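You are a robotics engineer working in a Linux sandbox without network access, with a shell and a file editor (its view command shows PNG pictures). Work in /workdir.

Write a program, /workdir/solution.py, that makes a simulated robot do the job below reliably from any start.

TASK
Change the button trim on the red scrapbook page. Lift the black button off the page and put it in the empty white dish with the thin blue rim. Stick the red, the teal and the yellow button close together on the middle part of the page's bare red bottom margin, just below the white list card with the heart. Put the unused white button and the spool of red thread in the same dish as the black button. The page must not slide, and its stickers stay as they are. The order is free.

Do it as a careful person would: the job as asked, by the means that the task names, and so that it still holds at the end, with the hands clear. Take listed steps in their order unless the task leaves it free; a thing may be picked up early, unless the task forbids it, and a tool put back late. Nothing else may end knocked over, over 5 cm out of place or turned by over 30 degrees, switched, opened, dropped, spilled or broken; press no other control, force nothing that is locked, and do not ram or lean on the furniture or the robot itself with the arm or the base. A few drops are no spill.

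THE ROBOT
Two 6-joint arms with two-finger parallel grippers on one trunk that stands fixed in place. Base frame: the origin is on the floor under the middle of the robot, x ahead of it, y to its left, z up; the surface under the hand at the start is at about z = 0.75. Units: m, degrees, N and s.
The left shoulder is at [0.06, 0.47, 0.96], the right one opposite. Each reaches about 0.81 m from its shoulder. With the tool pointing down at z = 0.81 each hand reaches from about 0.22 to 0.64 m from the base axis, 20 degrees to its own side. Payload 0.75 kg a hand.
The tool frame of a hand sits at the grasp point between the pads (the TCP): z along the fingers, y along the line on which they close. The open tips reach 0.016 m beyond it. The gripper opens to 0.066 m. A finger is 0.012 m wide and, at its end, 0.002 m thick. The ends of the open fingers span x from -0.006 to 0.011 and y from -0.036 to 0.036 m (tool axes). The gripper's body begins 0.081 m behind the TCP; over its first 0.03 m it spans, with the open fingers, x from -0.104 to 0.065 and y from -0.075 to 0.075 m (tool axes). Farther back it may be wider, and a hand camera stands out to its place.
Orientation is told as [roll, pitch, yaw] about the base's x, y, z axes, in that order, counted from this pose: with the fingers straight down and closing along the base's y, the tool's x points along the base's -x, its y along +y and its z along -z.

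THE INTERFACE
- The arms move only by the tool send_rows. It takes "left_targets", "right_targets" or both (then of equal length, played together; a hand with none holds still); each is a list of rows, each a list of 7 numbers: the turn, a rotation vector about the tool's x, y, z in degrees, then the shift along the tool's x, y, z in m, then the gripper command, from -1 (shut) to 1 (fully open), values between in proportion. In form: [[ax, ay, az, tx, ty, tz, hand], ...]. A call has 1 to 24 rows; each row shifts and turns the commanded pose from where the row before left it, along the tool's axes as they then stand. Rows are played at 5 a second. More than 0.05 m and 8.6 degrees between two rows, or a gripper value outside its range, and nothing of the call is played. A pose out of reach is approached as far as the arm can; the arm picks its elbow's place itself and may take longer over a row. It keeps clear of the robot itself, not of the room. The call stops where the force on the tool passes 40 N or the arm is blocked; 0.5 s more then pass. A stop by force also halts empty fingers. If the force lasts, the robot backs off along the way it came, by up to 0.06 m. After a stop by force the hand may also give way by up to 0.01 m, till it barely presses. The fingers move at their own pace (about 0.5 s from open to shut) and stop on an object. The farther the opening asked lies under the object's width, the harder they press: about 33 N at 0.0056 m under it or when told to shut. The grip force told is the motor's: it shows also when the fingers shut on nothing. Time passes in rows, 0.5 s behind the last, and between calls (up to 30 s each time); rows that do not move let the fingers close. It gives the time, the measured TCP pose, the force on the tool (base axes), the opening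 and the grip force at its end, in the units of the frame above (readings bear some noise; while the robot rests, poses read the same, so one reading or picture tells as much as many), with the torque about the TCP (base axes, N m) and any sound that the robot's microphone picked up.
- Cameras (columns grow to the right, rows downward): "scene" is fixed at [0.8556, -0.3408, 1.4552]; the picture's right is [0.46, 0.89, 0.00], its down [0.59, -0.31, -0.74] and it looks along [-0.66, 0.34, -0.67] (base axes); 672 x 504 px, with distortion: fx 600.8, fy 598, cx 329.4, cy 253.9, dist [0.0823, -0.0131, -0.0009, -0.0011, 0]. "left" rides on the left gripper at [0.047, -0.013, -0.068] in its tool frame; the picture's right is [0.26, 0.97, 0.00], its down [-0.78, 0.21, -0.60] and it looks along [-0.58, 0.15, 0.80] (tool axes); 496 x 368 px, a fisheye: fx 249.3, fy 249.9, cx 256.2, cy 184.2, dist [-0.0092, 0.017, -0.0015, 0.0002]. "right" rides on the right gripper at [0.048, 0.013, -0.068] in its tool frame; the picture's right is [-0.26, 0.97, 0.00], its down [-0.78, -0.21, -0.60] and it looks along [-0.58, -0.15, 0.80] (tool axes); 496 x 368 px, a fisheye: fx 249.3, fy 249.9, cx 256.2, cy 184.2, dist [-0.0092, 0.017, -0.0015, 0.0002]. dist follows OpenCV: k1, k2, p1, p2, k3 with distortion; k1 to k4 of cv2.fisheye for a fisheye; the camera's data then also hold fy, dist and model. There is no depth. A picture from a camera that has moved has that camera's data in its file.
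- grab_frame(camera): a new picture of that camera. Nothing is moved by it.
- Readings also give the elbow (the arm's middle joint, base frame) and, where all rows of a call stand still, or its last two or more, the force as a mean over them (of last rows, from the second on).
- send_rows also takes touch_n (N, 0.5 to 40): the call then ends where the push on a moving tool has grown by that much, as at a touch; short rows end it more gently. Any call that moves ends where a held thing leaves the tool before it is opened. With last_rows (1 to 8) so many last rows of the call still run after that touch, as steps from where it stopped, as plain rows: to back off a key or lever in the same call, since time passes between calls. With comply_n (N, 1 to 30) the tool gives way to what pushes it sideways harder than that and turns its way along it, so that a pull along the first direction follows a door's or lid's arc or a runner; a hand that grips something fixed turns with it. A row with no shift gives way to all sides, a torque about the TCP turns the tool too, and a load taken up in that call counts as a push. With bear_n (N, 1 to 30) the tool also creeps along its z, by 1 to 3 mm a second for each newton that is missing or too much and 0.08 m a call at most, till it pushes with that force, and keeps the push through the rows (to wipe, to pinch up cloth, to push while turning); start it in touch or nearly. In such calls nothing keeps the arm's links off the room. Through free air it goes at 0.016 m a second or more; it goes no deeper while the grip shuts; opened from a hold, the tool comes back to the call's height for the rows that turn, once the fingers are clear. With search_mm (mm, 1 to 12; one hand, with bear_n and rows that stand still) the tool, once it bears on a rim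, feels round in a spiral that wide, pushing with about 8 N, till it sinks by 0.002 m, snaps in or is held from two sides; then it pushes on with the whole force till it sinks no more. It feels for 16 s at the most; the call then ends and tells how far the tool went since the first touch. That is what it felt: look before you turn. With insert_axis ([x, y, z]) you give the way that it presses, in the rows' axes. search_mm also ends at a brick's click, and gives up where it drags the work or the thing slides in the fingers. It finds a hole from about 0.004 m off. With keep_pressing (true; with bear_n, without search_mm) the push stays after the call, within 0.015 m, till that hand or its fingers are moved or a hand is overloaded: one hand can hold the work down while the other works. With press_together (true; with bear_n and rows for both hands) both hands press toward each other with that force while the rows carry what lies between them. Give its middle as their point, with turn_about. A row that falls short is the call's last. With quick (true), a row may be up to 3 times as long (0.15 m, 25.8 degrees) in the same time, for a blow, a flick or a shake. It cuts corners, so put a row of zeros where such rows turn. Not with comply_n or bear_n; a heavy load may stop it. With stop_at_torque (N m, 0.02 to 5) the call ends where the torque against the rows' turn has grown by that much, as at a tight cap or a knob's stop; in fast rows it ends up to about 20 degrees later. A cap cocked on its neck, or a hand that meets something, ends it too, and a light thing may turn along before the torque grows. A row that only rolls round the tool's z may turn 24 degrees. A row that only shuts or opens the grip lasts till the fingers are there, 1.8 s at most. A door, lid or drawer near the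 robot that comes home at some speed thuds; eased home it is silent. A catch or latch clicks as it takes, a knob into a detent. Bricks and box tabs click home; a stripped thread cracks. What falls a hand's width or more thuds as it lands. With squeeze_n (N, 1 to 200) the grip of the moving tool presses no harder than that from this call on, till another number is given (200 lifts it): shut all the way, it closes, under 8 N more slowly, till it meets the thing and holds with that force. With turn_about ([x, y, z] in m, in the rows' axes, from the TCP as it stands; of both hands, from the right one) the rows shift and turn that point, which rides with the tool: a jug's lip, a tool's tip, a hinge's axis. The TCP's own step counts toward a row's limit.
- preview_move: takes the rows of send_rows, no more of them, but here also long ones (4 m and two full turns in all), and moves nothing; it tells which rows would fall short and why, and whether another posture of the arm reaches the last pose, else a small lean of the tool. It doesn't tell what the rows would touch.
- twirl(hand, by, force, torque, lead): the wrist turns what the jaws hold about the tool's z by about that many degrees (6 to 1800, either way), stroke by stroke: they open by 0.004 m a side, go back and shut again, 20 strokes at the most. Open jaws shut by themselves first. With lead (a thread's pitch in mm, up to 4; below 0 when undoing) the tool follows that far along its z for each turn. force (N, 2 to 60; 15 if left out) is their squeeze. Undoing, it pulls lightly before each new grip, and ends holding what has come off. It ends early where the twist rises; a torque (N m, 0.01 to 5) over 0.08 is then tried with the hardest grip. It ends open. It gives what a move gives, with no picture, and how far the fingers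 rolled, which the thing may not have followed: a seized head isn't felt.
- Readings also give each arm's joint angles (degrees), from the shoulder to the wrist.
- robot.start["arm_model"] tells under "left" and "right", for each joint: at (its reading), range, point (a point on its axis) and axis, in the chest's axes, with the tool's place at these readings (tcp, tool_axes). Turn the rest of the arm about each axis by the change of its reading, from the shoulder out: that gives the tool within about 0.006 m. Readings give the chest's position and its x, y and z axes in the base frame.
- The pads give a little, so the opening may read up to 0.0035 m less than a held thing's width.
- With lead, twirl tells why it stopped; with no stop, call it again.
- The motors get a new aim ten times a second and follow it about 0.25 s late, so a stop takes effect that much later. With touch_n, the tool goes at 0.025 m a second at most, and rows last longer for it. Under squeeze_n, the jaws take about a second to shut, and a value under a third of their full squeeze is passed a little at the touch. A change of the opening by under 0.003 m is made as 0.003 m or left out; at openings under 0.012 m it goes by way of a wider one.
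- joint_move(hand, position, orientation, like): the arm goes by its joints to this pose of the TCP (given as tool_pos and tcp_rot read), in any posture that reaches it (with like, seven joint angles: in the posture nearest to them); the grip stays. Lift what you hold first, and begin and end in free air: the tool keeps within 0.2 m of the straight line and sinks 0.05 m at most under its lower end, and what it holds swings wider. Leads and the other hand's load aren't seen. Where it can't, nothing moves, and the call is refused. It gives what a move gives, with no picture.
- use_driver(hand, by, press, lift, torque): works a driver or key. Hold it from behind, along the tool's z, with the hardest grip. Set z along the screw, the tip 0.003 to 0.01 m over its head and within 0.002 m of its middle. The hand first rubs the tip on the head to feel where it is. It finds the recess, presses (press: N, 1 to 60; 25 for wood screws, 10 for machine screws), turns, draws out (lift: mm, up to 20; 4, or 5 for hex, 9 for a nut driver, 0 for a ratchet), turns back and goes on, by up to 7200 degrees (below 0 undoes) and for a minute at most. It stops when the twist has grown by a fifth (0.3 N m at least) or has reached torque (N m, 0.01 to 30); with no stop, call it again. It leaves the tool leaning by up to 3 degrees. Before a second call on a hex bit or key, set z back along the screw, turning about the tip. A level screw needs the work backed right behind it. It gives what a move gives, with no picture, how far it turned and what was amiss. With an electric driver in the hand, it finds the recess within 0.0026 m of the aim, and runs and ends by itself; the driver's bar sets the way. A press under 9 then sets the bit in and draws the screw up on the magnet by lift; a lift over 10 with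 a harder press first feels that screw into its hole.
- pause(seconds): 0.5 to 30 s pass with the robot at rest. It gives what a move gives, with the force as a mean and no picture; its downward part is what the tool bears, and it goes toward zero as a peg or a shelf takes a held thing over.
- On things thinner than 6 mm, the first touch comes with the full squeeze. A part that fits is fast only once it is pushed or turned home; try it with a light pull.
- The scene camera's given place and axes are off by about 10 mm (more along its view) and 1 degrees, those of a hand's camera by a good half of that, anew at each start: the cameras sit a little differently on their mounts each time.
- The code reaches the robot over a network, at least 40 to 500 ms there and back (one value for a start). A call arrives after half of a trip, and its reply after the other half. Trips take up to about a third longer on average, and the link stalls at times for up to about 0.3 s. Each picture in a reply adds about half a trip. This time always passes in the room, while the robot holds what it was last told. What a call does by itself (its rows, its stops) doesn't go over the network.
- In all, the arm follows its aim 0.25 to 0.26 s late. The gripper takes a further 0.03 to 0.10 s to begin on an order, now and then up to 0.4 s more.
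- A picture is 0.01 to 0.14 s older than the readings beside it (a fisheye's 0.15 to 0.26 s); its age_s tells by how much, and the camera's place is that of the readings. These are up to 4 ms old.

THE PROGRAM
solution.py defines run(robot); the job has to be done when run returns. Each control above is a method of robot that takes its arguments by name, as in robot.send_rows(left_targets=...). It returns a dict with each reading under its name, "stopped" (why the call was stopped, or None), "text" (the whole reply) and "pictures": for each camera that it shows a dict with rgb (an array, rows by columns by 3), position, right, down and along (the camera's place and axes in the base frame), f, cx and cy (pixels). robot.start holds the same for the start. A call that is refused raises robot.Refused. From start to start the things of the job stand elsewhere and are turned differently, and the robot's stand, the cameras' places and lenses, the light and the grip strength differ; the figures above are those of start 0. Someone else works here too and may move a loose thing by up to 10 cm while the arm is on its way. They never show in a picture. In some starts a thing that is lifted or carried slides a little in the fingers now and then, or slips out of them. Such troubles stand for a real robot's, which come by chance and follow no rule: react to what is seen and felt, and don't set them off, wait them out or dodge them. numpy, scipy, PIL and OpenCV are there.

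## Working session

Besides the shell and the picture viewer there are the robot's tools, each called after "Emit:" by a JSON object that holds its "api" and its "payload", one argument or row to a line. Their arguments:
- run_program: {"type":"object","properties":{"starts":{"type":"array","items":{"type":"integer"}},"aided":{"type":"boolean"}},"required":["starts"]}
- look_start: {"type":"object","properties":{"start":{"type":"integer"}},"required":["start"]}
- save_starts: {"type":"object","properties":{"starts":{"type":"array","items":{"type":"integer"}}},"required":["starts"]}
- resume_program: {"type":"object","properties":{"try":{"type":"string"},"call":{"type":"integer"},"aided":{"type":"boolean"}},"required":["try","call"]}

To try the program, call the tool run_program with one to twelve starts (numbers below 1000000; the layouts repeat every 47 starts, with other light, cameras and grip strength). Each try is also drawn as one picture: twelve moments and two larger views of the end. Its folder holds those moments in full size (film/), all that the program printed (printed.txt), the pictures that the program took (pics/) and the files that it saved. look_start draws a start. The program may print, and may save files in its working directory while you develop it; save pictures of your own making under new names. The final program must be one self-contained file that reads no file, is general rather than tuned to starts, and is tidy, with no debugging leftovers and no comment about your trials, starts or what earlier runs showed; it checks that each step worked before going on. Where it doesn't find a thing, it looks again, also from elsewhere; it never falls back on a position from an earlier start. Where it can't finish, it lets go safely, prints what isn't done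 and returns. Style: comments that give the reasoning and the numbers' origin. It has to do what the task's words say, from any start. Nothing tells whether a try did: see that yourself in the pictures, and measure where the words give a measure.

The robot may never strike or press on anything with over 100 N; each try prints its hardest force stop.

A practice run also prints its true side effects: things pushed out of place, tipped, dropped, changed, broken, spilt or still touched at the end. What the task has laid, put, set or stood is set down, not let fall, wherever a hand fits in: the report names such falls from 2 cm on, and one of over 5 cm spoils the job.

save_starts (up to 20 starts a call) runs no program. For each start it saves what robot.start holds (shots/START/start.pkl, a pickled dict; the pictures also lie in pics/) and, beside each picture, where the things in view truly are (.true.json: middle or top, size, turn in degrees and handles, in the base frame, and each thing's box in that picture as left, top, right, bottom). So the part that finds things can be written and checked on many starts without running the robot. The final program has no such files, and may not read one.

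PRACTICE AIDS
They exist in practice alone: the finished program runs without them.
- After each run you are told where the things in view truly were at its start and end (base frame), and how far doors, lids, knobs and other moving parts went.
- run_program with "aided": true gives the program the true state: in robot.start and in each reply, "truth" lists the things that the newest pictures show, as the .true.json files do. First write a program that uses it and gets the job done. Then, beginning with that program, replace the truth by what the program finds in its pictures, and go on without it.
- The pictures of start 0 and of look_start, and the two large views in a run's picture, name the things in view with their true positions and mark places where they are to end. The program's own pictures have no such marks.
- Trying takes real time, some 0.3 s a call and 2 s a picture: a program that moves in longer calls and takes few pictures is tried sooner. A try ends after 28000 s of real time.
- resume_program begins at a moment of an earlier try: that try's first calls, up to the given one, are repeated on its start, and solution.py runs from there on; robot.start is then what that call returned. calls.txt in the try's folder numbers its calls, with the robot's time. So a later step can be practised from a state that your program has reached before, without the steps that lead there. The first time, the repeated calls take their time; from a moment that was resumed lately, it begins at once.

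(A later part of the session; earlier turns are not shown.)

View /workdir/dev/b.png

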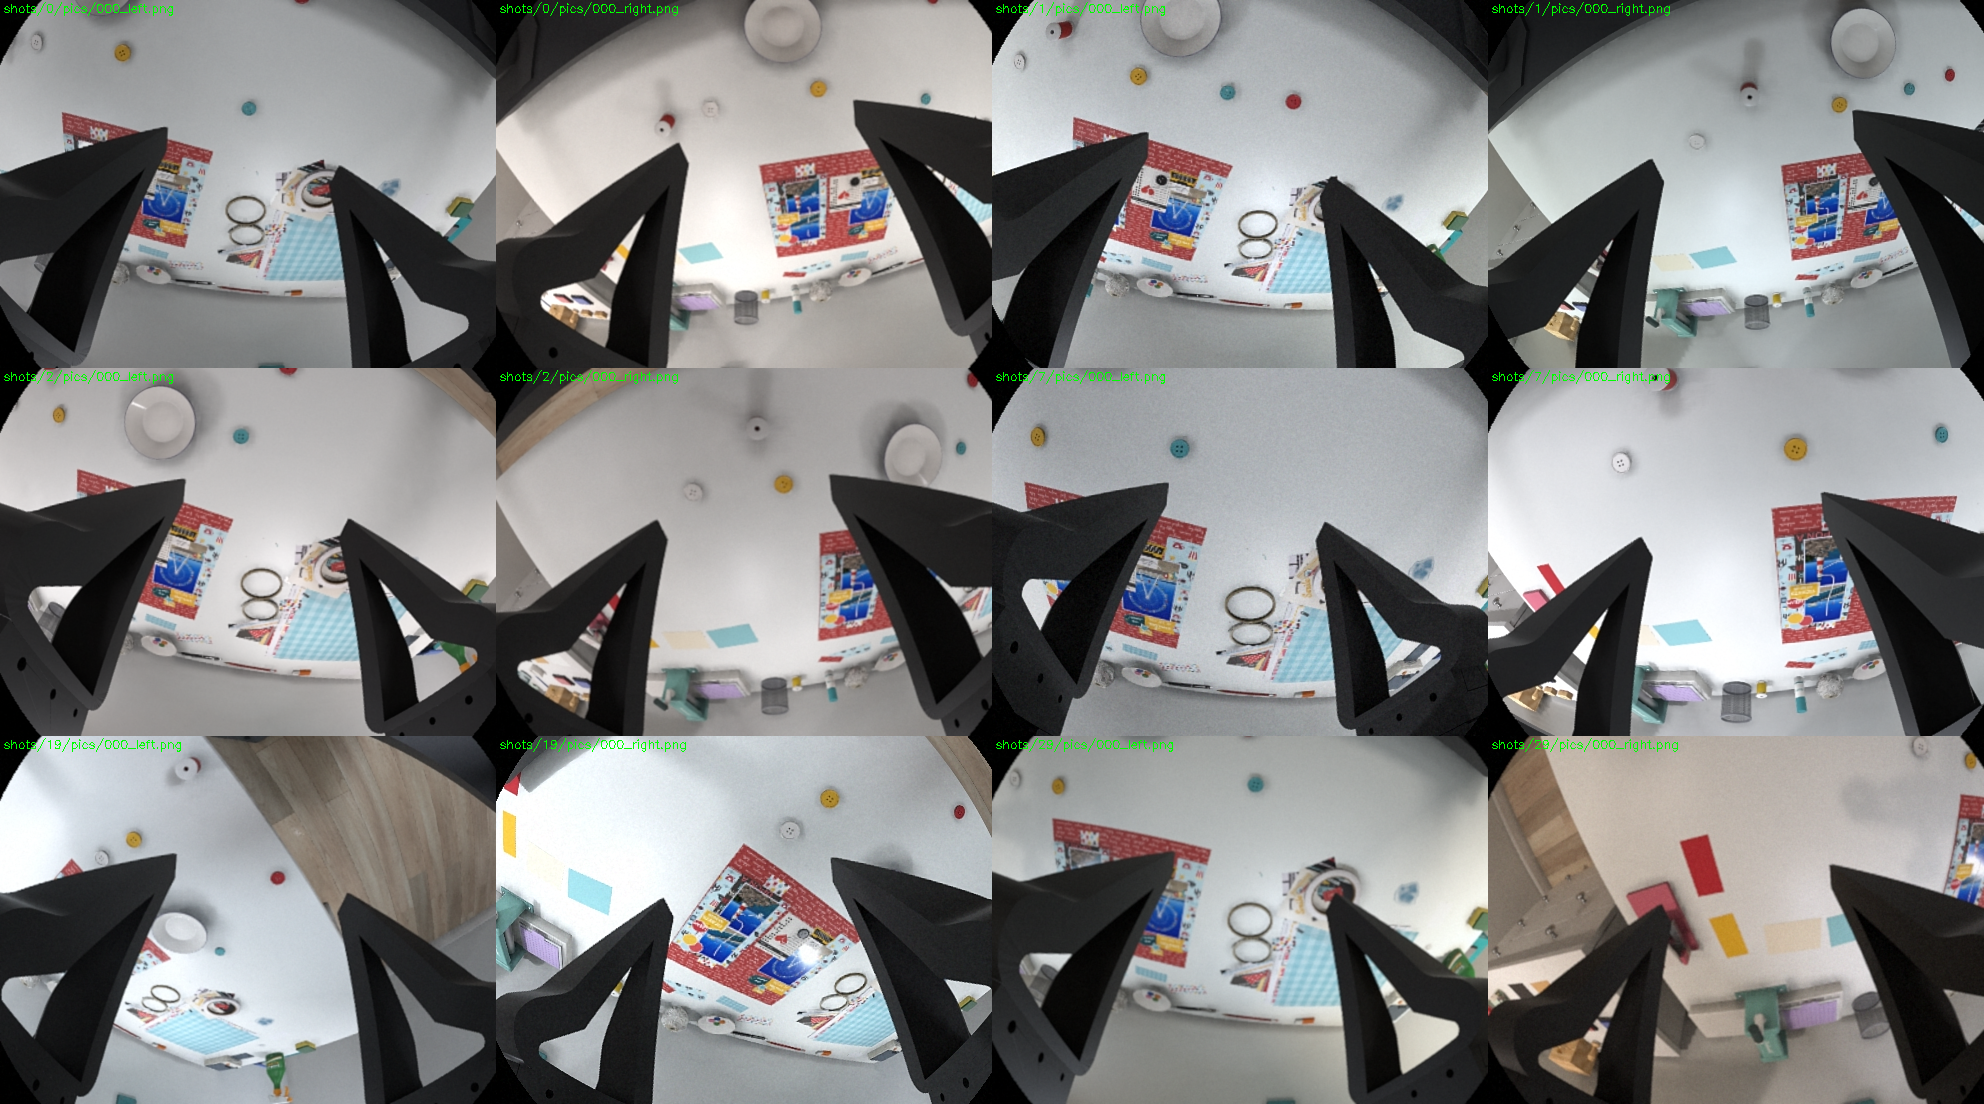

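```bash
cd /workdir; cat > dev/base.py <<'E'
import numpy as np, pickle, time
from scipy.spatial.transform import Rotation as Rot
R0=np.diag([-1.,1.,-1.])
def rpy2R(r): return Rot.from_euler('xyz',r,degrees=True).as_matrix()@R0
def R2rpy(R): return Rot.from_matrix(R@R0).as_euler('xyz',degrees=True)
class Bot:
    def __init__(s,robot):
        s.r=robot; s.last=robot.start; s.log=[]
        s.cmd={h:s.pose(h) for h in ('left','right')}; s.g={'left':1.,'right':1.}
    def pose(s,h): return np.array(s.last[h+'_tool_pos']),rpy2R(s.last[h+'_tcp_rot'])
    def note(s,tag,rep,h=None):
        s.last={**s.last,**rep}
        s.log.append((tag,{k:v for k,v in rep.items()},{k:(v[0].copy(),v[1].copy()) for k,v in s.cmd.items()}))
        if h:
            p,R=s.pose(h); c=s.cmd[h]
            print(tag,'t',rep['time'],'cmd',np.round(c[0],4),np.round(R2rpy(c[1]),1),'d',np.round((p-c[0])*1000,1),np.round(R2rpy(R)-R2rpy(c[1]),1),'F',rep[h+'_ft_force'],'gap',rep[h+'_finger_gap'],rep[h+'_grip_force'],rep['stopped'],list(rep.get('pictures',{})))
    def rows(s,h,p,R,g,step=0.03,n=None):
        p0,Ra=s.cmd[h]; p=np.array(p,float)
        rv=Rot.from_matrix(Ra.T@R).as_rotvec()
        n=n or int(max(1,np.ceil(np.linalg.norm(p-p0)/step),np.ceil(np.degrees(np.linalg.norm(rv))/7)))
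        out=[]
        for i in range(n):
            Ri=Ra@Rot.from_rotvec(rv*i/n).as_matrix()
            out.append([*map(float,np.degrees(rv/n)),*map(float,Ri.T@(p-p0)/n),float(g)])
        s.cmd[h]=(p,R); s.g[h]=g
        return out
    def go(s,h,p,rpy=None,g=None,step=0.03,n=None,hold=0,tag='go',**kw):
        R=s.cmd[h][1] if rpy is None else (rpy if np.ndim(rpy)==2 else rpy2R(rpy))
        g=s.g[h] if g is None else g
        rows=s.rows(h,p,R,g,step,n)+[[0,0,0,0,0,0,float(g)]]*hold
        rep=s.r.send_rows(**{h+'_targets':rows},**kw); s.note(tag,rep,h); return rep
    def look(s,c):
        rep=s.r.grab_frame(camera=c); s.note('look '+c,rep); return rep
    def save(s): pickle.dump((s.r.start,s.log),open('log.pkl','wb'))
E
cat dev/base.py > solution.py; cat >> solution.py <<'E'
def run(robot):
    b=Bot(robot)
    print(dir(robot))
    t=time.time()
    r=b.go('right',[0.3,-0.3,1.0],[0,0,0]); print(r['text'], r.keys(), time.time()-t)
    r=b.look('right'); print(r['text'], r.keys(), time.time()-t)
    r=b.go('left',[0.45,0.05,0.95],[0,0,0]); print(time.time()-t)
    r=b.go('left',[0.45,0.05,0.95],[0,0,0],hold=3); print(r['text'])
    r=b.go('left',[0.45,0.05,0.95],[0,0,0],hold=3)
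    r=robot.pause(seconds=1); print(r['text'],r.keys())
    r=robot.preview_move(left_targets=[[0,0,0,0.26,0,0.19,1]]); print(r)
    r=robot.preview_move(left_targets=[[0,0,0,-0.22,-0.2,0.19,1]]); print(r)
    r=robot.preview_move(left_targets=[[0,0,0,-0.1,0,0.1,1]]); print(r)
    b.go('left',[0.5,0.05,0.85]);b.look('left')
    b.go('left',[0.45,0.15,0.80]);b.look('left')
    for z in [0.79,0.785,0.78,0.775,0.77,0.765,0.76,0.755,0.75]:
        b.go('left',[0.45,0.15,z],hold=2)
    b.look('left');b.look('scene')
    b.go('left',[0.45,0.15,0.8],hold=2)
    r=b.go('left',[0.45,0.15,0.74],step=0.003,touch_n=3); print(r['text'])
    r=b.go('left',b.cmd['left'][0],hold=2)
    r=b.go('left',b.cmd['left'][0]+[0,0,0.03],hold=2)
    print(time.time()-t)
    b.save()
E
```

```text
(no output)
```

Emit:
{"api": "run_program", "payload": {
  "starts": [0],
  "aided": true
}}

```text
start 0: the program ran to its end; ended at 28 s after 28 calls; force stops 0; side effects: none; picture: runs/004_start0/film.png
truly, at the start (base frame, m): self-adhesive button middle [0.571, 0.025, 0.754], turned -70.0 degrees; bead dish middle [0.249, -0.06, 0.762], turned 92.0 degrees; self-adhesive button middle [0.227, 0.207, 0.753], turned -95.0 degrees; page bottom margin top [0.518, 0.004, 0.75], turned -95.0 degrees; self-adhesive button middle [0.415, 0.185, 0.753], turned 90.0 degrees; self-adhesive button middle [0.361, -0.026, 0.753], turned -58.0 degrees; self-adhesive button middle [0.349, -0.204, 0.753], turned -113.0 degrees; thread spool middle [0.342, -0.28, 0.771], turned 44.0 degrees; film strip paper middle [0.543, 0.29, 0.75], its own corners [[0.516, 0.298, 0.75], [0.527, 0.266, 0.75], [0.57, 0.281, 0.75], [0.56, 0.313, 0.75]], 100% lying open; black paper offcut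 middle [0.516, 0.336, 0.75], its own corners [[0.475, 0.342, 0.75], [0.508, 0.301, 0.75], [0.554, 0.325, 0.75], [0.526, 0.377, 0.75]], 100% lying open; paper camera middle [0.543, 0.312, 0.752], its own corners [[0.525, 0.334, 0.752], [0.514, 0.308, 0.752], [0.561, 0.289, 0.752], [0.572, 0.315, 0.753]], 100% lying open; paper pennant middle [0.546, 0.317, 0.752], its own corners [[0.533, 0.317, 0.752], [0.533, 0.315, 0.752], [0.564, 0.305, 0.753], [0.554, 0.331, 0.752]], 100% lying open; paper word strip middle [0.51, 0.364, 0.751], its own corners [[0.508, 0.378, 0.751], [0.507, 0.35, 0.751], [0.512, 0.349, 0.751], [0.513, 0.378, 0.751]], 100% lying open; paper label middle [0.519, 0.358, 0.752], its own corners [[0.519, 0.372, 0.752], [0.514, 0.345, 0.752], [0.519, 0.343, 0.752], [0.524, 0.371, 0.752]], 100% lying open; short piece of twine middle [0.591, 0.037, 0.753]; paper film frame middle [0.582, 0.306, 0.753], its own corners [[0.567, 0.311, 0.752], [0.571, 0.294, 0.752], [0.596, 0.301, 0.753], [0.592, 0.319, 0.753]], 100% lying open
truly, at the end (base frame, m): self-adhesive button middle [0.571, 0.025, 0.754], turned -70.0 degrees; bead dish middle [0.249, -0.06, 0.762], turned 92.0 degrees; self-adhesive button middle [0.227, 0.207, 0.753], turned -95.0 degrees; page bottom margin top [0.518, 0.004, 0.75], turned -95.0 degrees; self-adhesive button middle [0.415, 0.185, 0.753], turned 90.0 degrees; self-adhesive button middle [0.361, -0.026, 0.753], turned -58.0 degrees; self-adhesive button middle [0.349, -0.204, 0.753], turned -113.0 degrees; thread spool middle [0.342, -0.28, 0.771], turned 44.0 degrees; film strip paper middle [0.543, 0.29, 0.75], its own corners [[0.516, 0.298, 0.75], [0.527, 0.266, 0.75], [0.57, 0.281, 0.75], [0.56, 0.313, 0.75]],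 100% lying open; paper camera middle [0.543, 0.312, 0.752], its own corners [[0.525, 0.334, 0.752], [0.514, 0.308, 0.752], [0.561, 0.289, 0.752], [0.572, 0.315, 0.753]], 100% lying open; black paper offcut middle [0.516, 0.336, 0.75], its own corners [[0.475, 0.342, 0.75], [0.508, 0.301, 0.75], [0.554, 0.325, 0.75], [0.526, 0.377, 0.75]], 100% lying open; paper pennant middle [0.546, 0.317, 0.752], its own corners [[0.533, 0.317, 0.752], [0.533, 0.315, 0.752], [0.564, 0.305, 0.753], [0.554, 0.331, 0.752]], 100% lying open; short piece of twine middle [0.591, 0.037, 0.753]; paper film frame middle [0.582, 0.306, 0.753], its own corners [[0.567, 0.311, 0.752], [0.571, 0.294, 0.752], [0.596, 0.301, 0.753], [0.592, 0.319, 0.753]], 100% lying open; paper label middle [0.519, 0.358, 0.752], its own corners [[0.519, 0.372, 0.752], [0.514, 0.345, 0.752], [0.519, 0.343, 0.752], [0.524, 0.371, 0.752]], 100% lying open; paper word strip middle [0.51, 0.364, 0.751], its own corners [[0.508, 0.378, 0.751], [0.507, 0.35, 0.751], [0.512, 0.349, 0.751], [0.513, 0.378, 0.751]], 100% lying open
.6] [-0.   0.1  0.1] F [8.6, -8.3, 1.4] gap 0.0661 0.0 None []
go t 15.2 cmd [0.45 0.15 0.78] [0. 0. 0.] d [-25.6  -1.4  51.8] [-0.3 -0.3  0.1] F [3.1, -3.7, 3.5] gap 0.0661 0.1 None []
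go t 16.3 cmd [0.45  0.15  0.775] [0. 0. 0.] d [-25.7  -1.3  54.6] [-0.6 -0.5  0.1] F [4.4, -5.0, 5.0] gap 0.0661 0.1 None []
go t 17.5 cmd [0.45 0.15 0.77] [0. 0. 0.] d [-24.6  -1.8  57.4] [-0.7 -0.7  0.1] F [2.7, -2.8, 4.6] gap 0.0661 0.1 None []
go t 18.7 cmd [0.45  0.15  0.765] [0. 0. 0.] d [-25.3  -1.   56.3] [-0.7 -0.7  0.2] F [1.3, -1.9, 5.4] gap 0.0661 0.1 None []
go t 19.9 cmd [0.45 0.15 0.76] [0. 0. 0.] d [-24.7  -0.9  56.3] [-0.6 -0.6  0.1] F [1.4, -1.6, 4.4] gap 0.0661 0.0 None []
go t 21.0 cmd [0.45  0.15  0.755] [0. 0. 0.] d [-24.7  -1.2  56.5] [-0.6 -0.6  0.2] F [-0.5, 0.2, 5.8] gap 0.0661 0.0 None []
go t 22.2 cmd [0.45 0.15 0.75] [0. 0. 0.] d [-24.1  -1.6  56.6] [-0.7 -0.6  0.2] F [0.9, -0.9, 6.7] gap 0.0661 0.2 None []
go t 23.8 cmd [0.45 0.15 0.8 ] [0. 0. 0.] d [-32.    5.5  32.8] [1.3 1.6 0.2] F [-1.7, 1.4, -10.0] gap 0.0661 0.0 None []
go t 25.1 cmd [0.45 0.15 0.74] [0. 0. 0.] d [-30.5   4.1  93.1] [0.9 1.2 0.2] F [6.4, -5.4, 1.0] gap 0.0661 0.1 stopped in row 4 (left hand): the force on the tool changed by as much as was asked; the commanded pose now lies on the row's line, as far along as the tool got []
time: 25.1
left_tool_pos: [0.4195, 0.1541, 0.8331]
left_tcp_rot: [0.9, 1.2, 0.2]
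left_ft_force: [6.4, -5.4, 1.0]
left_moment: [0.07, -0.05, -0.04]
left_finger_gap: 0.0661
left_grip_force: 0.1
left_joint angles: [41.2, 34.4, 0.0, 83.6, 0.2, 63.5, 41.3]
left_elbow: [0.225, 0.326, 1.174]
right_tool_pos: [0.3003, -0.2992, 0.9978]
right_tcp_rot: [-0.1, 0.6, -0.2]
right_ft_force: [4.1, 2.6, 3.9]
right_moment: [-0.28, 0.28, -0.01]
right_finger_gap: 0.0661
right_grip_force: 0.1
right_joint angles: [35.2, -10.4, 0.0, 113.6, 0.3, 77.4, 35.3]
right_elbow: [0.0639, -0.4668, 1.2661]
left joints allow a turn about the tool's z of: [210.0, -130.0]
chest position: [-0.0001, -0.0001, 0.9599]
chest axes: [[1.0, 0.0, 0.0], [0.0, 1.0, 0.0], [0.0, 0.0, 1.0]]
stopped in row 4 (left hand): the force on the tool changed by as much as was asked; the commanded pose now lies on the row's line, as far along as the tool got
go t 26.3 cmd [0.45 0.15 0.74] [0. 0. 0.] d [-30.7   4.3  92.9] [0.9 1.2 0.2] F [5.0, -5.3, 1.3] gap 0.0661 0.1 None []
go t 27.6 cmd [0.45 0.15 0.77] [0. 0. 0.] d [-34.5   7.6  77.4] [2.4 3.  0.2] F [-2.1, 0.9, -9.2] gap 0.0661 0.1 None []
35.606178998947144
```

```bash
cd /workdir; ls runs/004_start0 runs/004_start0/pics; head -c 7000 runs/004_start0/printed.txt | grep -v -E "^(right_|left_|chest)" | cut -c1-600; cat runs/004_start0/calls.txt | cut -c1-200 | head
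```

```text
runs/004_start0:
calls.txt
film
film.png
log.pkl
pics
printed.txt
solution.py

runs/004_start0/pics:
000_left.json
000_left.png
000_right.json
000_right.png
000_scene.json
000_scene.png
002_right.json
002_right.png
012_left.json
012_left.png
015_left.json
015_left.png
026_left.json
026_left.png
027_scene.json
027_scene.png
['Refused', '__class__', '__delattr__', '__dict__', '__dir__', '__doc__', '__eq__', '__firstlineno__', '__format__', '__ge__', '__getattr__', '__getattribute__', '__getstate__', '__gt__', '__hash__', '__init__', '__init_subclass__', '__le__', '__lt__', '__module__', '__ne__', '__new__', '__reduce__', '__reduce_ex__', '__repr__', '__setattr__', '__sizeof__', '__static_attributes__', '__str__', '__subclasshook__', '__weakref__', '_answer', '_n', 'start']
go t 2.0 cmd [ 0.3 -0.3  1. ] [0. 0. 0.] d [ 0.8  2.9 -2. ] [-0.2  0.8 -0.1] F [11.0, 8.5, 3.8] gap 0.0661 0.0 None []
time: 2.0
right joints allow a turn about the tool's z of: [140.0, -210.0]
taken dict_keys(['stopped', 'text', 'taken', 'truth', 'pictures']) 3.2794747352600098
go t 4.1 cmd [0.45 0.05 0.95] [0. 0. 0.] d [-2.5 -0.4  3.8] [ 0.1  0.2 -0.2] F [-16.6, 17.2, -4.8] gap 0.0661 0.1 None []
5.082576274871826
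go t 5.4 cmd [0.45 0.05 0.95] [0. 0. 0.] d [-1.7 -0.8  3.5] [ 0.1  0.1 -0.2] F [-14.6, 15.2, -2.9] gap 0.0661 0.0 None []
time: 5.4
left joints allow a turn about the tool's z of: [220.0, -120.0]
go t 6.8 cmd [0.45 0.05 0.95] [0. 0. 0.] d [-1.6 -0.8  3.6] [ 0.   0.1 -0.2] F [-12.8, 12.8, -3.3] gap 0.0661 0.0 None []
time: 8.4
{'stopped': None, 'text': "left hand would fall short: row 1 (row 1: the arm would meet the robot's body; short by 0.017 m and 0.0 degrees; no clear posture reaches the last pose from here; it does with the tool turned by [0.0, 15.0, 0.0] degrees about the base axes)", 'left hand would fall short': "row 1 (row 1: the arm would meet the robot's body; short by 0.017 m and 0.0 degrees; no clear posture reaches the last pose from here; it does with the tool turned by [0.0, 15.0, 0.0] degrees about the base axes)", 'truth': [{'name': 'self-adhesive button', 'centre': [0.571, 0.025, 0.754], 'size': 
1 2.0 s send_rows
2 2.0 s grab_frame
3 4.1 s send_rows
4 5.4 s send_rows
5 6.8 s send_rows
6 8.4 s pause
7 8.4 s preview_move
8 8.5 s preview_move
9 8.6 s preview_move
10 9.8 s send_rows
```

View /workdir/runs/004_start0/film.png

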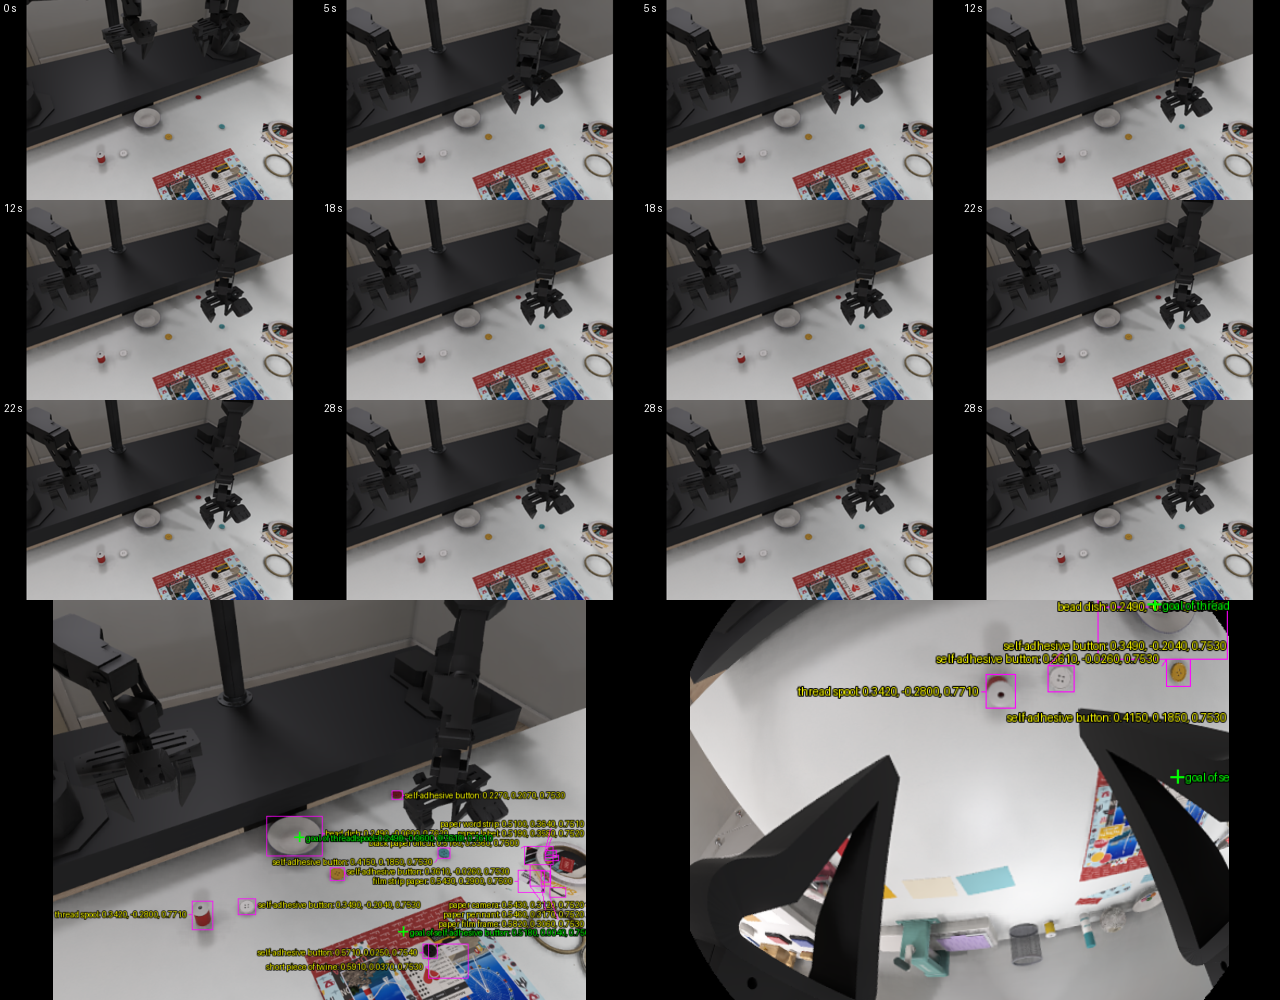

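```bash
cd /workdir; python3 - <<'E'
import pickle,re
st,log=pickle.load(open('runs/004_start0/log.pkl','rb'))
for tag,rep,cmd in log[4:10]:
    print(tag,cmd['left'][0],[ (k,v) for k,v in rep.items() if k not in('truth','pictures','text') and not k.startswith(('right','chest'))])
    print([l for l in rep['text'].split('\n') if not l.startswith(('left_','right_','chest'))])
E
grep "would" runs/004_start0/printed.txt | cut -c1-400;  grep -c . runs/004_start0/printed.txt; sed -n 50,62p runs/004_start0/printed.txt | cut -c1-420
```

```text
go [0.45 0.05 0.95] [('stopped', None), ('time', 6.8), ('left_tool_pos', [0.4484, 0.0492, 0.9536]), ('left_tcp_rot', [0.0, 0.1, -0.2]), ('left_ft_force', [-12.8, 12.8, -3.3]), ('left_mean force', [-13.89, 14.14, -2.94]), ('left_moment', [-0.26, -0.16, 0.01]), ('left_finger_gap', 0.0661), ('left_grip_force', 0.0), ('left_joint angles', [47.3, 56.7, 0.0, 18.2, 0.1, 105.2, 47.1]), ('left_elbow', [0.252, 0.262, 1.075]), ("left joints allow a turn about the tool's z of", [220.0, -120.0])]
['time: 6.8', "left joints allow a turn about the tool's z of: [220.0, -120.0]"]
go [0.5  0.05 0.85] [('stopped', None), ('time', 9.8), ('left_tool_pos', [0.4726, 0.0492, 0.9045]), ('left_tcp_rot', [-0.2, -0.2, 0.2]), ('left_ft_force', [-3.5, 2.6, 3.6]), ('left_moment', [0.28, 0.21, 0.04]), ('left_finger_gap', 0.0661), ('left_grip_force', 0.0), ('left_joint angles', [45.5, 63.5, 0.0, 14.2, 0.1, 102.0, 45.7]), ('left_elbow', [0.267, 0.259, 1.0401]), ('left hand out of reach, approached as far as the arm can', 'row 3 (row 3: the arm is stretched; short by 0.028 m and 0.0 degrees)'), ("left joints allow a turn about the tool's z of", [220.0, -130.0])]
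['time: 9.8', 'left hand out of reach, approached as far as the arm can: row 3 (row 3: the arm is stretched; short by 0.028 m and 0.0 degrees)', "left joints allow a turn about the tool's z of: [220.0, -130.0]"]
look left [0.5  0.05 0.85] [('stopped', None), ('taken', '')]
['taken']
go [0.45 0.15 0.8 ] [('stopped', None), ('time', 11.5), ('left_tool_pos', [0.4211, 0.1504, 0.8358]), ('left_tcp_rot', [0.9, 1.1, 0.2]), ('left_ft_force', [15.3, -15.6, -4.6]), ('left_moment', [0.25, 0.14, 0.01]), ('left_finger_gap', 0.0661), ('left_grip_force', 0.0), ('left_joint angles', [41.5, 34.9, 0.0, 82.3, 0.1, 64.4, 41.5]), ('left_elbow', [0.225, 0.324, 1.172]), ("left joints allow a turn about the tool's z of", [210.0, -130.0])]
['time: 11.5', "left joints allow a turn about the tool's z of: [210.0, -130.0]"]
look left [0.45 0.15 0.8 ] [('stopped', None), ('taken', '')]
['taken']
go [0.45 0.15 0.79] [('stopped', None), ('time', 12.8), ('left_tool_pos', [0.422, 0.1506, 0.8329]), ('left_tcp_rot', [0.3, 0.5, 0.1]), ('left_ft_force', [11.1, -10.2, -1.1]), ('left_mean force', [12.71, -11.83, -1.0]), ('left_moment', [0.33, 0.21, -0.05]), ('left_finger_gap', 0.0661), ('left_grip_force', 0.0), ('left_joint angles', [41.4, 34.7, 0.0, 83.1, 0.1, 62.8, 41.4]), ('left_elbow', [0.225, 0.3251, 1.1729]), ("left joints allow a turn about the tool's z of", [210.0, -130.0])]
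['time: 12.8', "left joints allow a turn about the tool's z of: [210.0, -130.0]"]
{'stopped': None, 'text': "left hand would fall short: row 1 (row 1: the arm would meet the robot's body; short by 0.017 m and 0.0 degrees; no clear posture reaches the last pose from here; it does with the tool turned by [0.0, 15.0, 0.0] degrees about the base axes)", 'left hand would fall short': "row 1 (row 1: the arm would meet the robot's body; short by 0.017 m and 0.0 degrees; no clear postu
{'stopped': None, 'text': 'left hand would fall short: row 1 (row 1: the arm is stretched; short by 0.35 m and 0.0 degrees; no clear posture reaches the last pose from here)', 'left hand would fall short': 'row 1 (row 1: the arm is stretched; short by 0.35 m and 0.0 degrees; no clear posture reaches the last pose from here)', 'truth': [{'name': 'self-adhesive button', 'centre': [0.571, 0.025, 0.75
{'stopped': None, 'text': 'left hand would fall short: row 1 (row 1: joint 3 at its end (1 is at the shoulder); short by 0.13 m and 0.0 degrees; no clear posture reaches the last pose from here; it does with the tool turned by [-21.0, -21.0, 0.0] degrees about the base axes)', 'left hand would fall short': 'row 1 (row 1: joint 3 at its end (1 is at the shoulder); short by 0.13 m and 0.0 degrees; n
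110
time: 8.4
left_tool_pos: [0.4486, 0.0493, 0.9537]
left_tcp_rot: [0.0, 0.1, -0.2]
left_ft_force: [-11.2, 11.4, -0.9]
left_mean force: [-12.1, 12.05, -2.15]
left_moment: [-0.23, -0.19, 0.03]
left_finger_gap: 0.0661
left_grip_force: 0.1
left_joint angles: [47.3, 56.7, 0.0, 18.1, 0.1, 105.2, 47.1]
left_elbow: [0.252, 0.262, 1.075]
right_tool_pos: [0.3004, -0.2986, 0.9974]
right_tcp_rot: [-0.2, 0.8, -0.2]
right_ft_force: [7.5, 6.4, 1.3]
```

```bash
cd /workdir; cat > dev/kin.py <<'E'
def turn(axis,deg): return Rot.from_rotvec(np.radians(deg)*np.asarray(axis,float)).as_matrix()
def lean(heading,tilt,flip=True):
    h,t=np.radians([heading,tilt])
    z=np.array([np.sin(t)*np.cos(h),np.sin(t)*np.sin(h),-np.cos(t)])
    y=np.array([np.sin(h),-np.cos(h),0.])*(1 if flip else -1)
    return np.column_stack([np.cross(y,z),y,z])
J=[0,1,3,4,5,6]
class Kin:
    def __init__(s,start,h):
        m=start['arm_model'][h]; c=np.array(start['chest position'])
        s.q0=np.array(m['at'])[J]; s.pt=np.array(m['point'])[J]+c; s.ax=np.array(m['axis'])[J]
        s.ax/=np.linalg.norm(s.ax,axis=1)[:,None]
        s.rng=np.array(m['range'])[J]; s.p0=np.array(m['tcp'])+c; s.R0=Rot.from_matrix(np.array(m['tool_axes']).T).as_matrix()
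        s.sh=s.pt[1]; s.a=np.linalg.norm(s.pt[2]-s.sh); s.b=np.linalg.norm(s.pt[4]-s.pt[2]); s.L=np.linalg.norm(s.p0-s.pt[4])
        s.e1=np.degrees(np.arcsin((s.pt[2]-s.sh)[2]/s.a)) if (s.pt[2]-s.sh)[:2]@(s.pt[4]-s.sh)[:2]>0 else 180-np.degrees(np.arcsin((s.pt[2]-s.sh)[2]/s.a))
        s.e2=np.degrees(np.arcsin((s.pt[4]-s.pt[2])[2]/s.b))
    def fk(s,q,full=False):
        R=np.eye(3); t=np.zeros(3); P=[];A=[]
        for i in range(6):
            P.append(R@s.pt[i]+t); A.append(R@s.ax[i])
            Ri=turn(s.ax[i],q[i]-s.q0[i]); t=R@(s.pt[i]-Ri@s.pt[i])+t; R=R@Ri
        return (R@s.p0+t,R@s.R0,np.array(P),np.array(A)) if full else (R@s.p0+t,R@s.R0)
    def ik(s,p,R):
        w=p-s.L*R[:,2]-s.sh; D=np.linalg.norm(w)
        if D>=s.a+s.b: return None
        el=np.degrees(np.arcsin(w[2]/D))
        e1=el+np.degrees(np.arccos((s.a**2+D*D-s.b**2)/(2*s.a*D))); e2=el-np.degrees(np.arccos((s.b**2+D*D-s.a**2)/(2*s.b*D)))
        q=np.array([np.degrees(np.arctan2(w[1],w[0]))*np.sign(s.ax[0][2]),s.q0[1]+s.e1-e1,s.q0[2]+(e1-e2)-(s.e1-s.e2),0,0,0])
        _,Rz,_,A=s.fk(q,True)
        F=np.column_stack([A[3],A[4],np.cross(A[3],A[4])])
        a=Rot.from_matrix(F.T@R@Rz.T@F).as_euler('XYX',degrees=True)
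        q[3:]=a[0],a[1],a[2]*np.sign(A[3]@A[5])
        return q
def seven(q): return [float(v) for v in np.insert(q,2,0)]
E
cat dev/base.py dev/kin.py > /tmp/t.py; cat >> /tmp/t.py <<'E'
np.set_printoptions(precision=4,suppress=True)
st,log=pickle.load(open('runs/004_start0/log.pkl','rb'))
for h in ['left','right']:
    k=Kin(st,h); print(k.a,k.b,k.L)
    for tag,rep,cmd in log[:8]:
        if h+'_tool_pos' in rep:
            q=np.array(rep[h+'_joint angles'])[J]; p,R=k.fk(q)
            print(q,k.ik(np.array(rep[h+'_tool_pos']),rpy2R(rep[h+'_tcp_rot'])),(p-rep[h+'_tool_pos'])*1e3,R2rpy(R)-rep[h+'_tcp_rot'])
k=Kin(st,'left')
for hd in range(-150,10,15): print(hd,k.ik(np.array([0.518,0.004,0.766]),lean(hd,32)),k.ik(np.array([0.23,0.2,0.766]),lean(hd,32)))
E
python3 /tmp/t.py
```

```text
0.3058111345258705 0.2999819994599676 0.19971452125471495
[50.4  8.9 79.7  0.1 92.1 50.3] [50.4458  8.8774 79.6523  0.0228 92.1379 50.2991] [-0.0523 -0.0201 -0.4075] [-0.0257  0.0778  0.044 ]
[ 47.3  55.8  19.9   0.1 104.6  47.1] [ 47.2904  56.1386  19.2094   0.1143 104.8909  47.0746] [-0.4401  0.2568 -0.1173] [0.0531 0.0292 0.0196]
[ 47.3  56.6  18.3   0.1 105.2  47.1] [ 47.2843  56.88    17.803    0.0386 105.4878  47.0497] [-0.3759 -0.2784  0.2892] [-0.0933 -0.0071  0.0181]
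[ 47.3  56.7  18.2   0.1 105.2  47.1] [ 47.2532  56.6359  18.2663   0.1091 105.1954  47.0369] [-0.3395 -0.4262 -0.3052] [ 0.0067 -0.0071  0.0181]
[ 45.5  63.5  14.2   0.1 102.   45.7] [ 45.5512  64.6923  11.8393   0.0284 103.2159  45.7124] [0.0472 0.2142 0.1938] [-0.084   0.0147  0.024 ]
[41.5 34.9 82.3  0.1 64.4 41.5] [41.47   34.8246 82.2889  0.0991 64.3394 41.5699] [-0.5911  0.0638 -0.678 ] [ 0.0945  0.1098 -0.0982]
0.30584720041223207 0.2999596472860974 0.19981526468215582
[ 35.4  -9.9 113.    0.3  77.7  35.4] [ 35.4797  -9.9005 112.985    0.3362  77.7243  35.4602] [ 0.2411 -0.3966 -0.0791] [-0.0216 -0.0256 -0.0118]
[ 35.3 -10.  113.2   0.3  77.6  35.3] [ 35.3189 -10.0171 113.1828   0.334   77.6441  35.2994] [ 0.1095 -0.0952 -0.177 ] [-0.0203 -0.0252 -0.0123]
[ 35.3 -10.1 113.3   0.3  77.6  35.3] [ 35.3143 -10.0387 113.2245   0.334   77.624   35.2947] [-0.226  -0.3036 -0.0661] [-0.0203 -0.0252 -0.0123]
[ 35.3 -10.1 113.3   0.3  77.5  35.3] [ 35.2941 -10.0711 113.2772   0.3337  77.6038  35.2744] [0.1588 0.0976 0.0295] [ 0.0376 -0.1068 -0.0121]
[ 35.3 -10.1 113.4   0.3  77.5  35.3] [ 35.284  -10.1191 113.3458   0.335   77.5827  35.364 ] [-0.0237  0.0268 -0.3757] [-0.0204 -0.0253  0.0871]
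[ 35.2 -10.2 113.4   0.3  77.5  35.3] [ 35.2415 -10.1298 113.3371   0.3344  77.6023  35.3217] [ 0.122  -0.2305  0.0396] [ 0.0376 -0.1068 -0.0121]
-150 None [ 39.6574  27.9538 122.748   40.8369  49.5382  37.0398]
-135 None [ 38.5337  25.3917 128.7765  51.2537  42.5325  39.7755]
-120 None [ 38.6337  22.9414 134.7753  64.727   35.4594  40.2058]
-105 None [ 40.3318  20.781  140.3565  82.9666  28.8962  37.156 ]
-90 [ 38.1674  65.641   42.6313  30.7143  54.7488 113.8662] [ 43.9658  19.0836 145.0534 107.8084  23.6485  29.3191]
-75 [ 40.1765  60.1403  53.9157  26.9261  41.9868 128.7441] [ 49.5986  17.9834 148.3366 139.3713  20.4588  16.8211]
-60 [ 42.727   57.2718  59.8291  16.7353  33.1535 151.0557] [ 56.678   17.5457 149.7204 174.677   19.3477   2.159 ]
-45 [  45.5771   56.3955   61.64     -0.6229   29.9196 -179.0201] [  63.9702   17.7836  148.9617 -149.6053   19.9347  -12.6776]
-30 [  48.4169   57.3939   59.577   -17.6508   33.5816 -149.4409] [  70.1235   18.6913  146.197  -116.5313   22.4707  -26.1264]
-15 [  50.9388   60.4029   53.3752  -27.3429   42.7033 -127.6737] [ 74.3641  20.2231 141.8624 -89.5669  27.1665 -35.4777]
0 [  52.907    66.1319   41.6274  -30.8197   55.7173 -113.2073] [ 76.6064  22.2634 136.4907 -69.5383  33.4326 -39.829 ]
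```

```bash
cd /workdir; cat dev/base.py dev/kin.py > solution.py; cat >> solution.py <<'E'
def run(robot):
    b=Bot(robot); rng=np.random.default_rng(1)
    pg=[t for t in robot.start['truth'] if t['name']=='page bottom margin'][0]['top']
    b.look('scene')
    for h,sg in (('left',1),('right',-1)):
        o='right' if h=='left' else 'left'
        k=Kin(robot.start,h)
        b.go(o,[0.3,-sg*0.35,1.02]); 
        b.go(h,[0.38,sg*0.2,1.0],lean(-90*sg,25),hold=2);b.look(h)
        n=0
        while n<22:
            p=np.array([pg[0]+rng.uniform(-0.12,0.12),pg[1]+rng.uniform(-0.1,0.15)*sg,rng.choice([0.81,0.85,0.92])])
            R=lean(-sg*rng.uniform(55,100),rng.uniform(20,36))
            q=k.ik(p,R)
            if q is None or q[2]<35 or abs(q[5])>160 or q[4]<22: continue
            n+=1
            b.go(h,p,R,hold=3,g=1 if n>6 else [1,0.5,0,-0.3,-0.6,-1][n-1]); b.look(h)
            if n in (3,12): b.look('scene')
        b.go(h,[0.38,sg*0.2,1.0],lean(-90*sg,25),hold=2)
    b.save()
E
```

```text
(no output)
```

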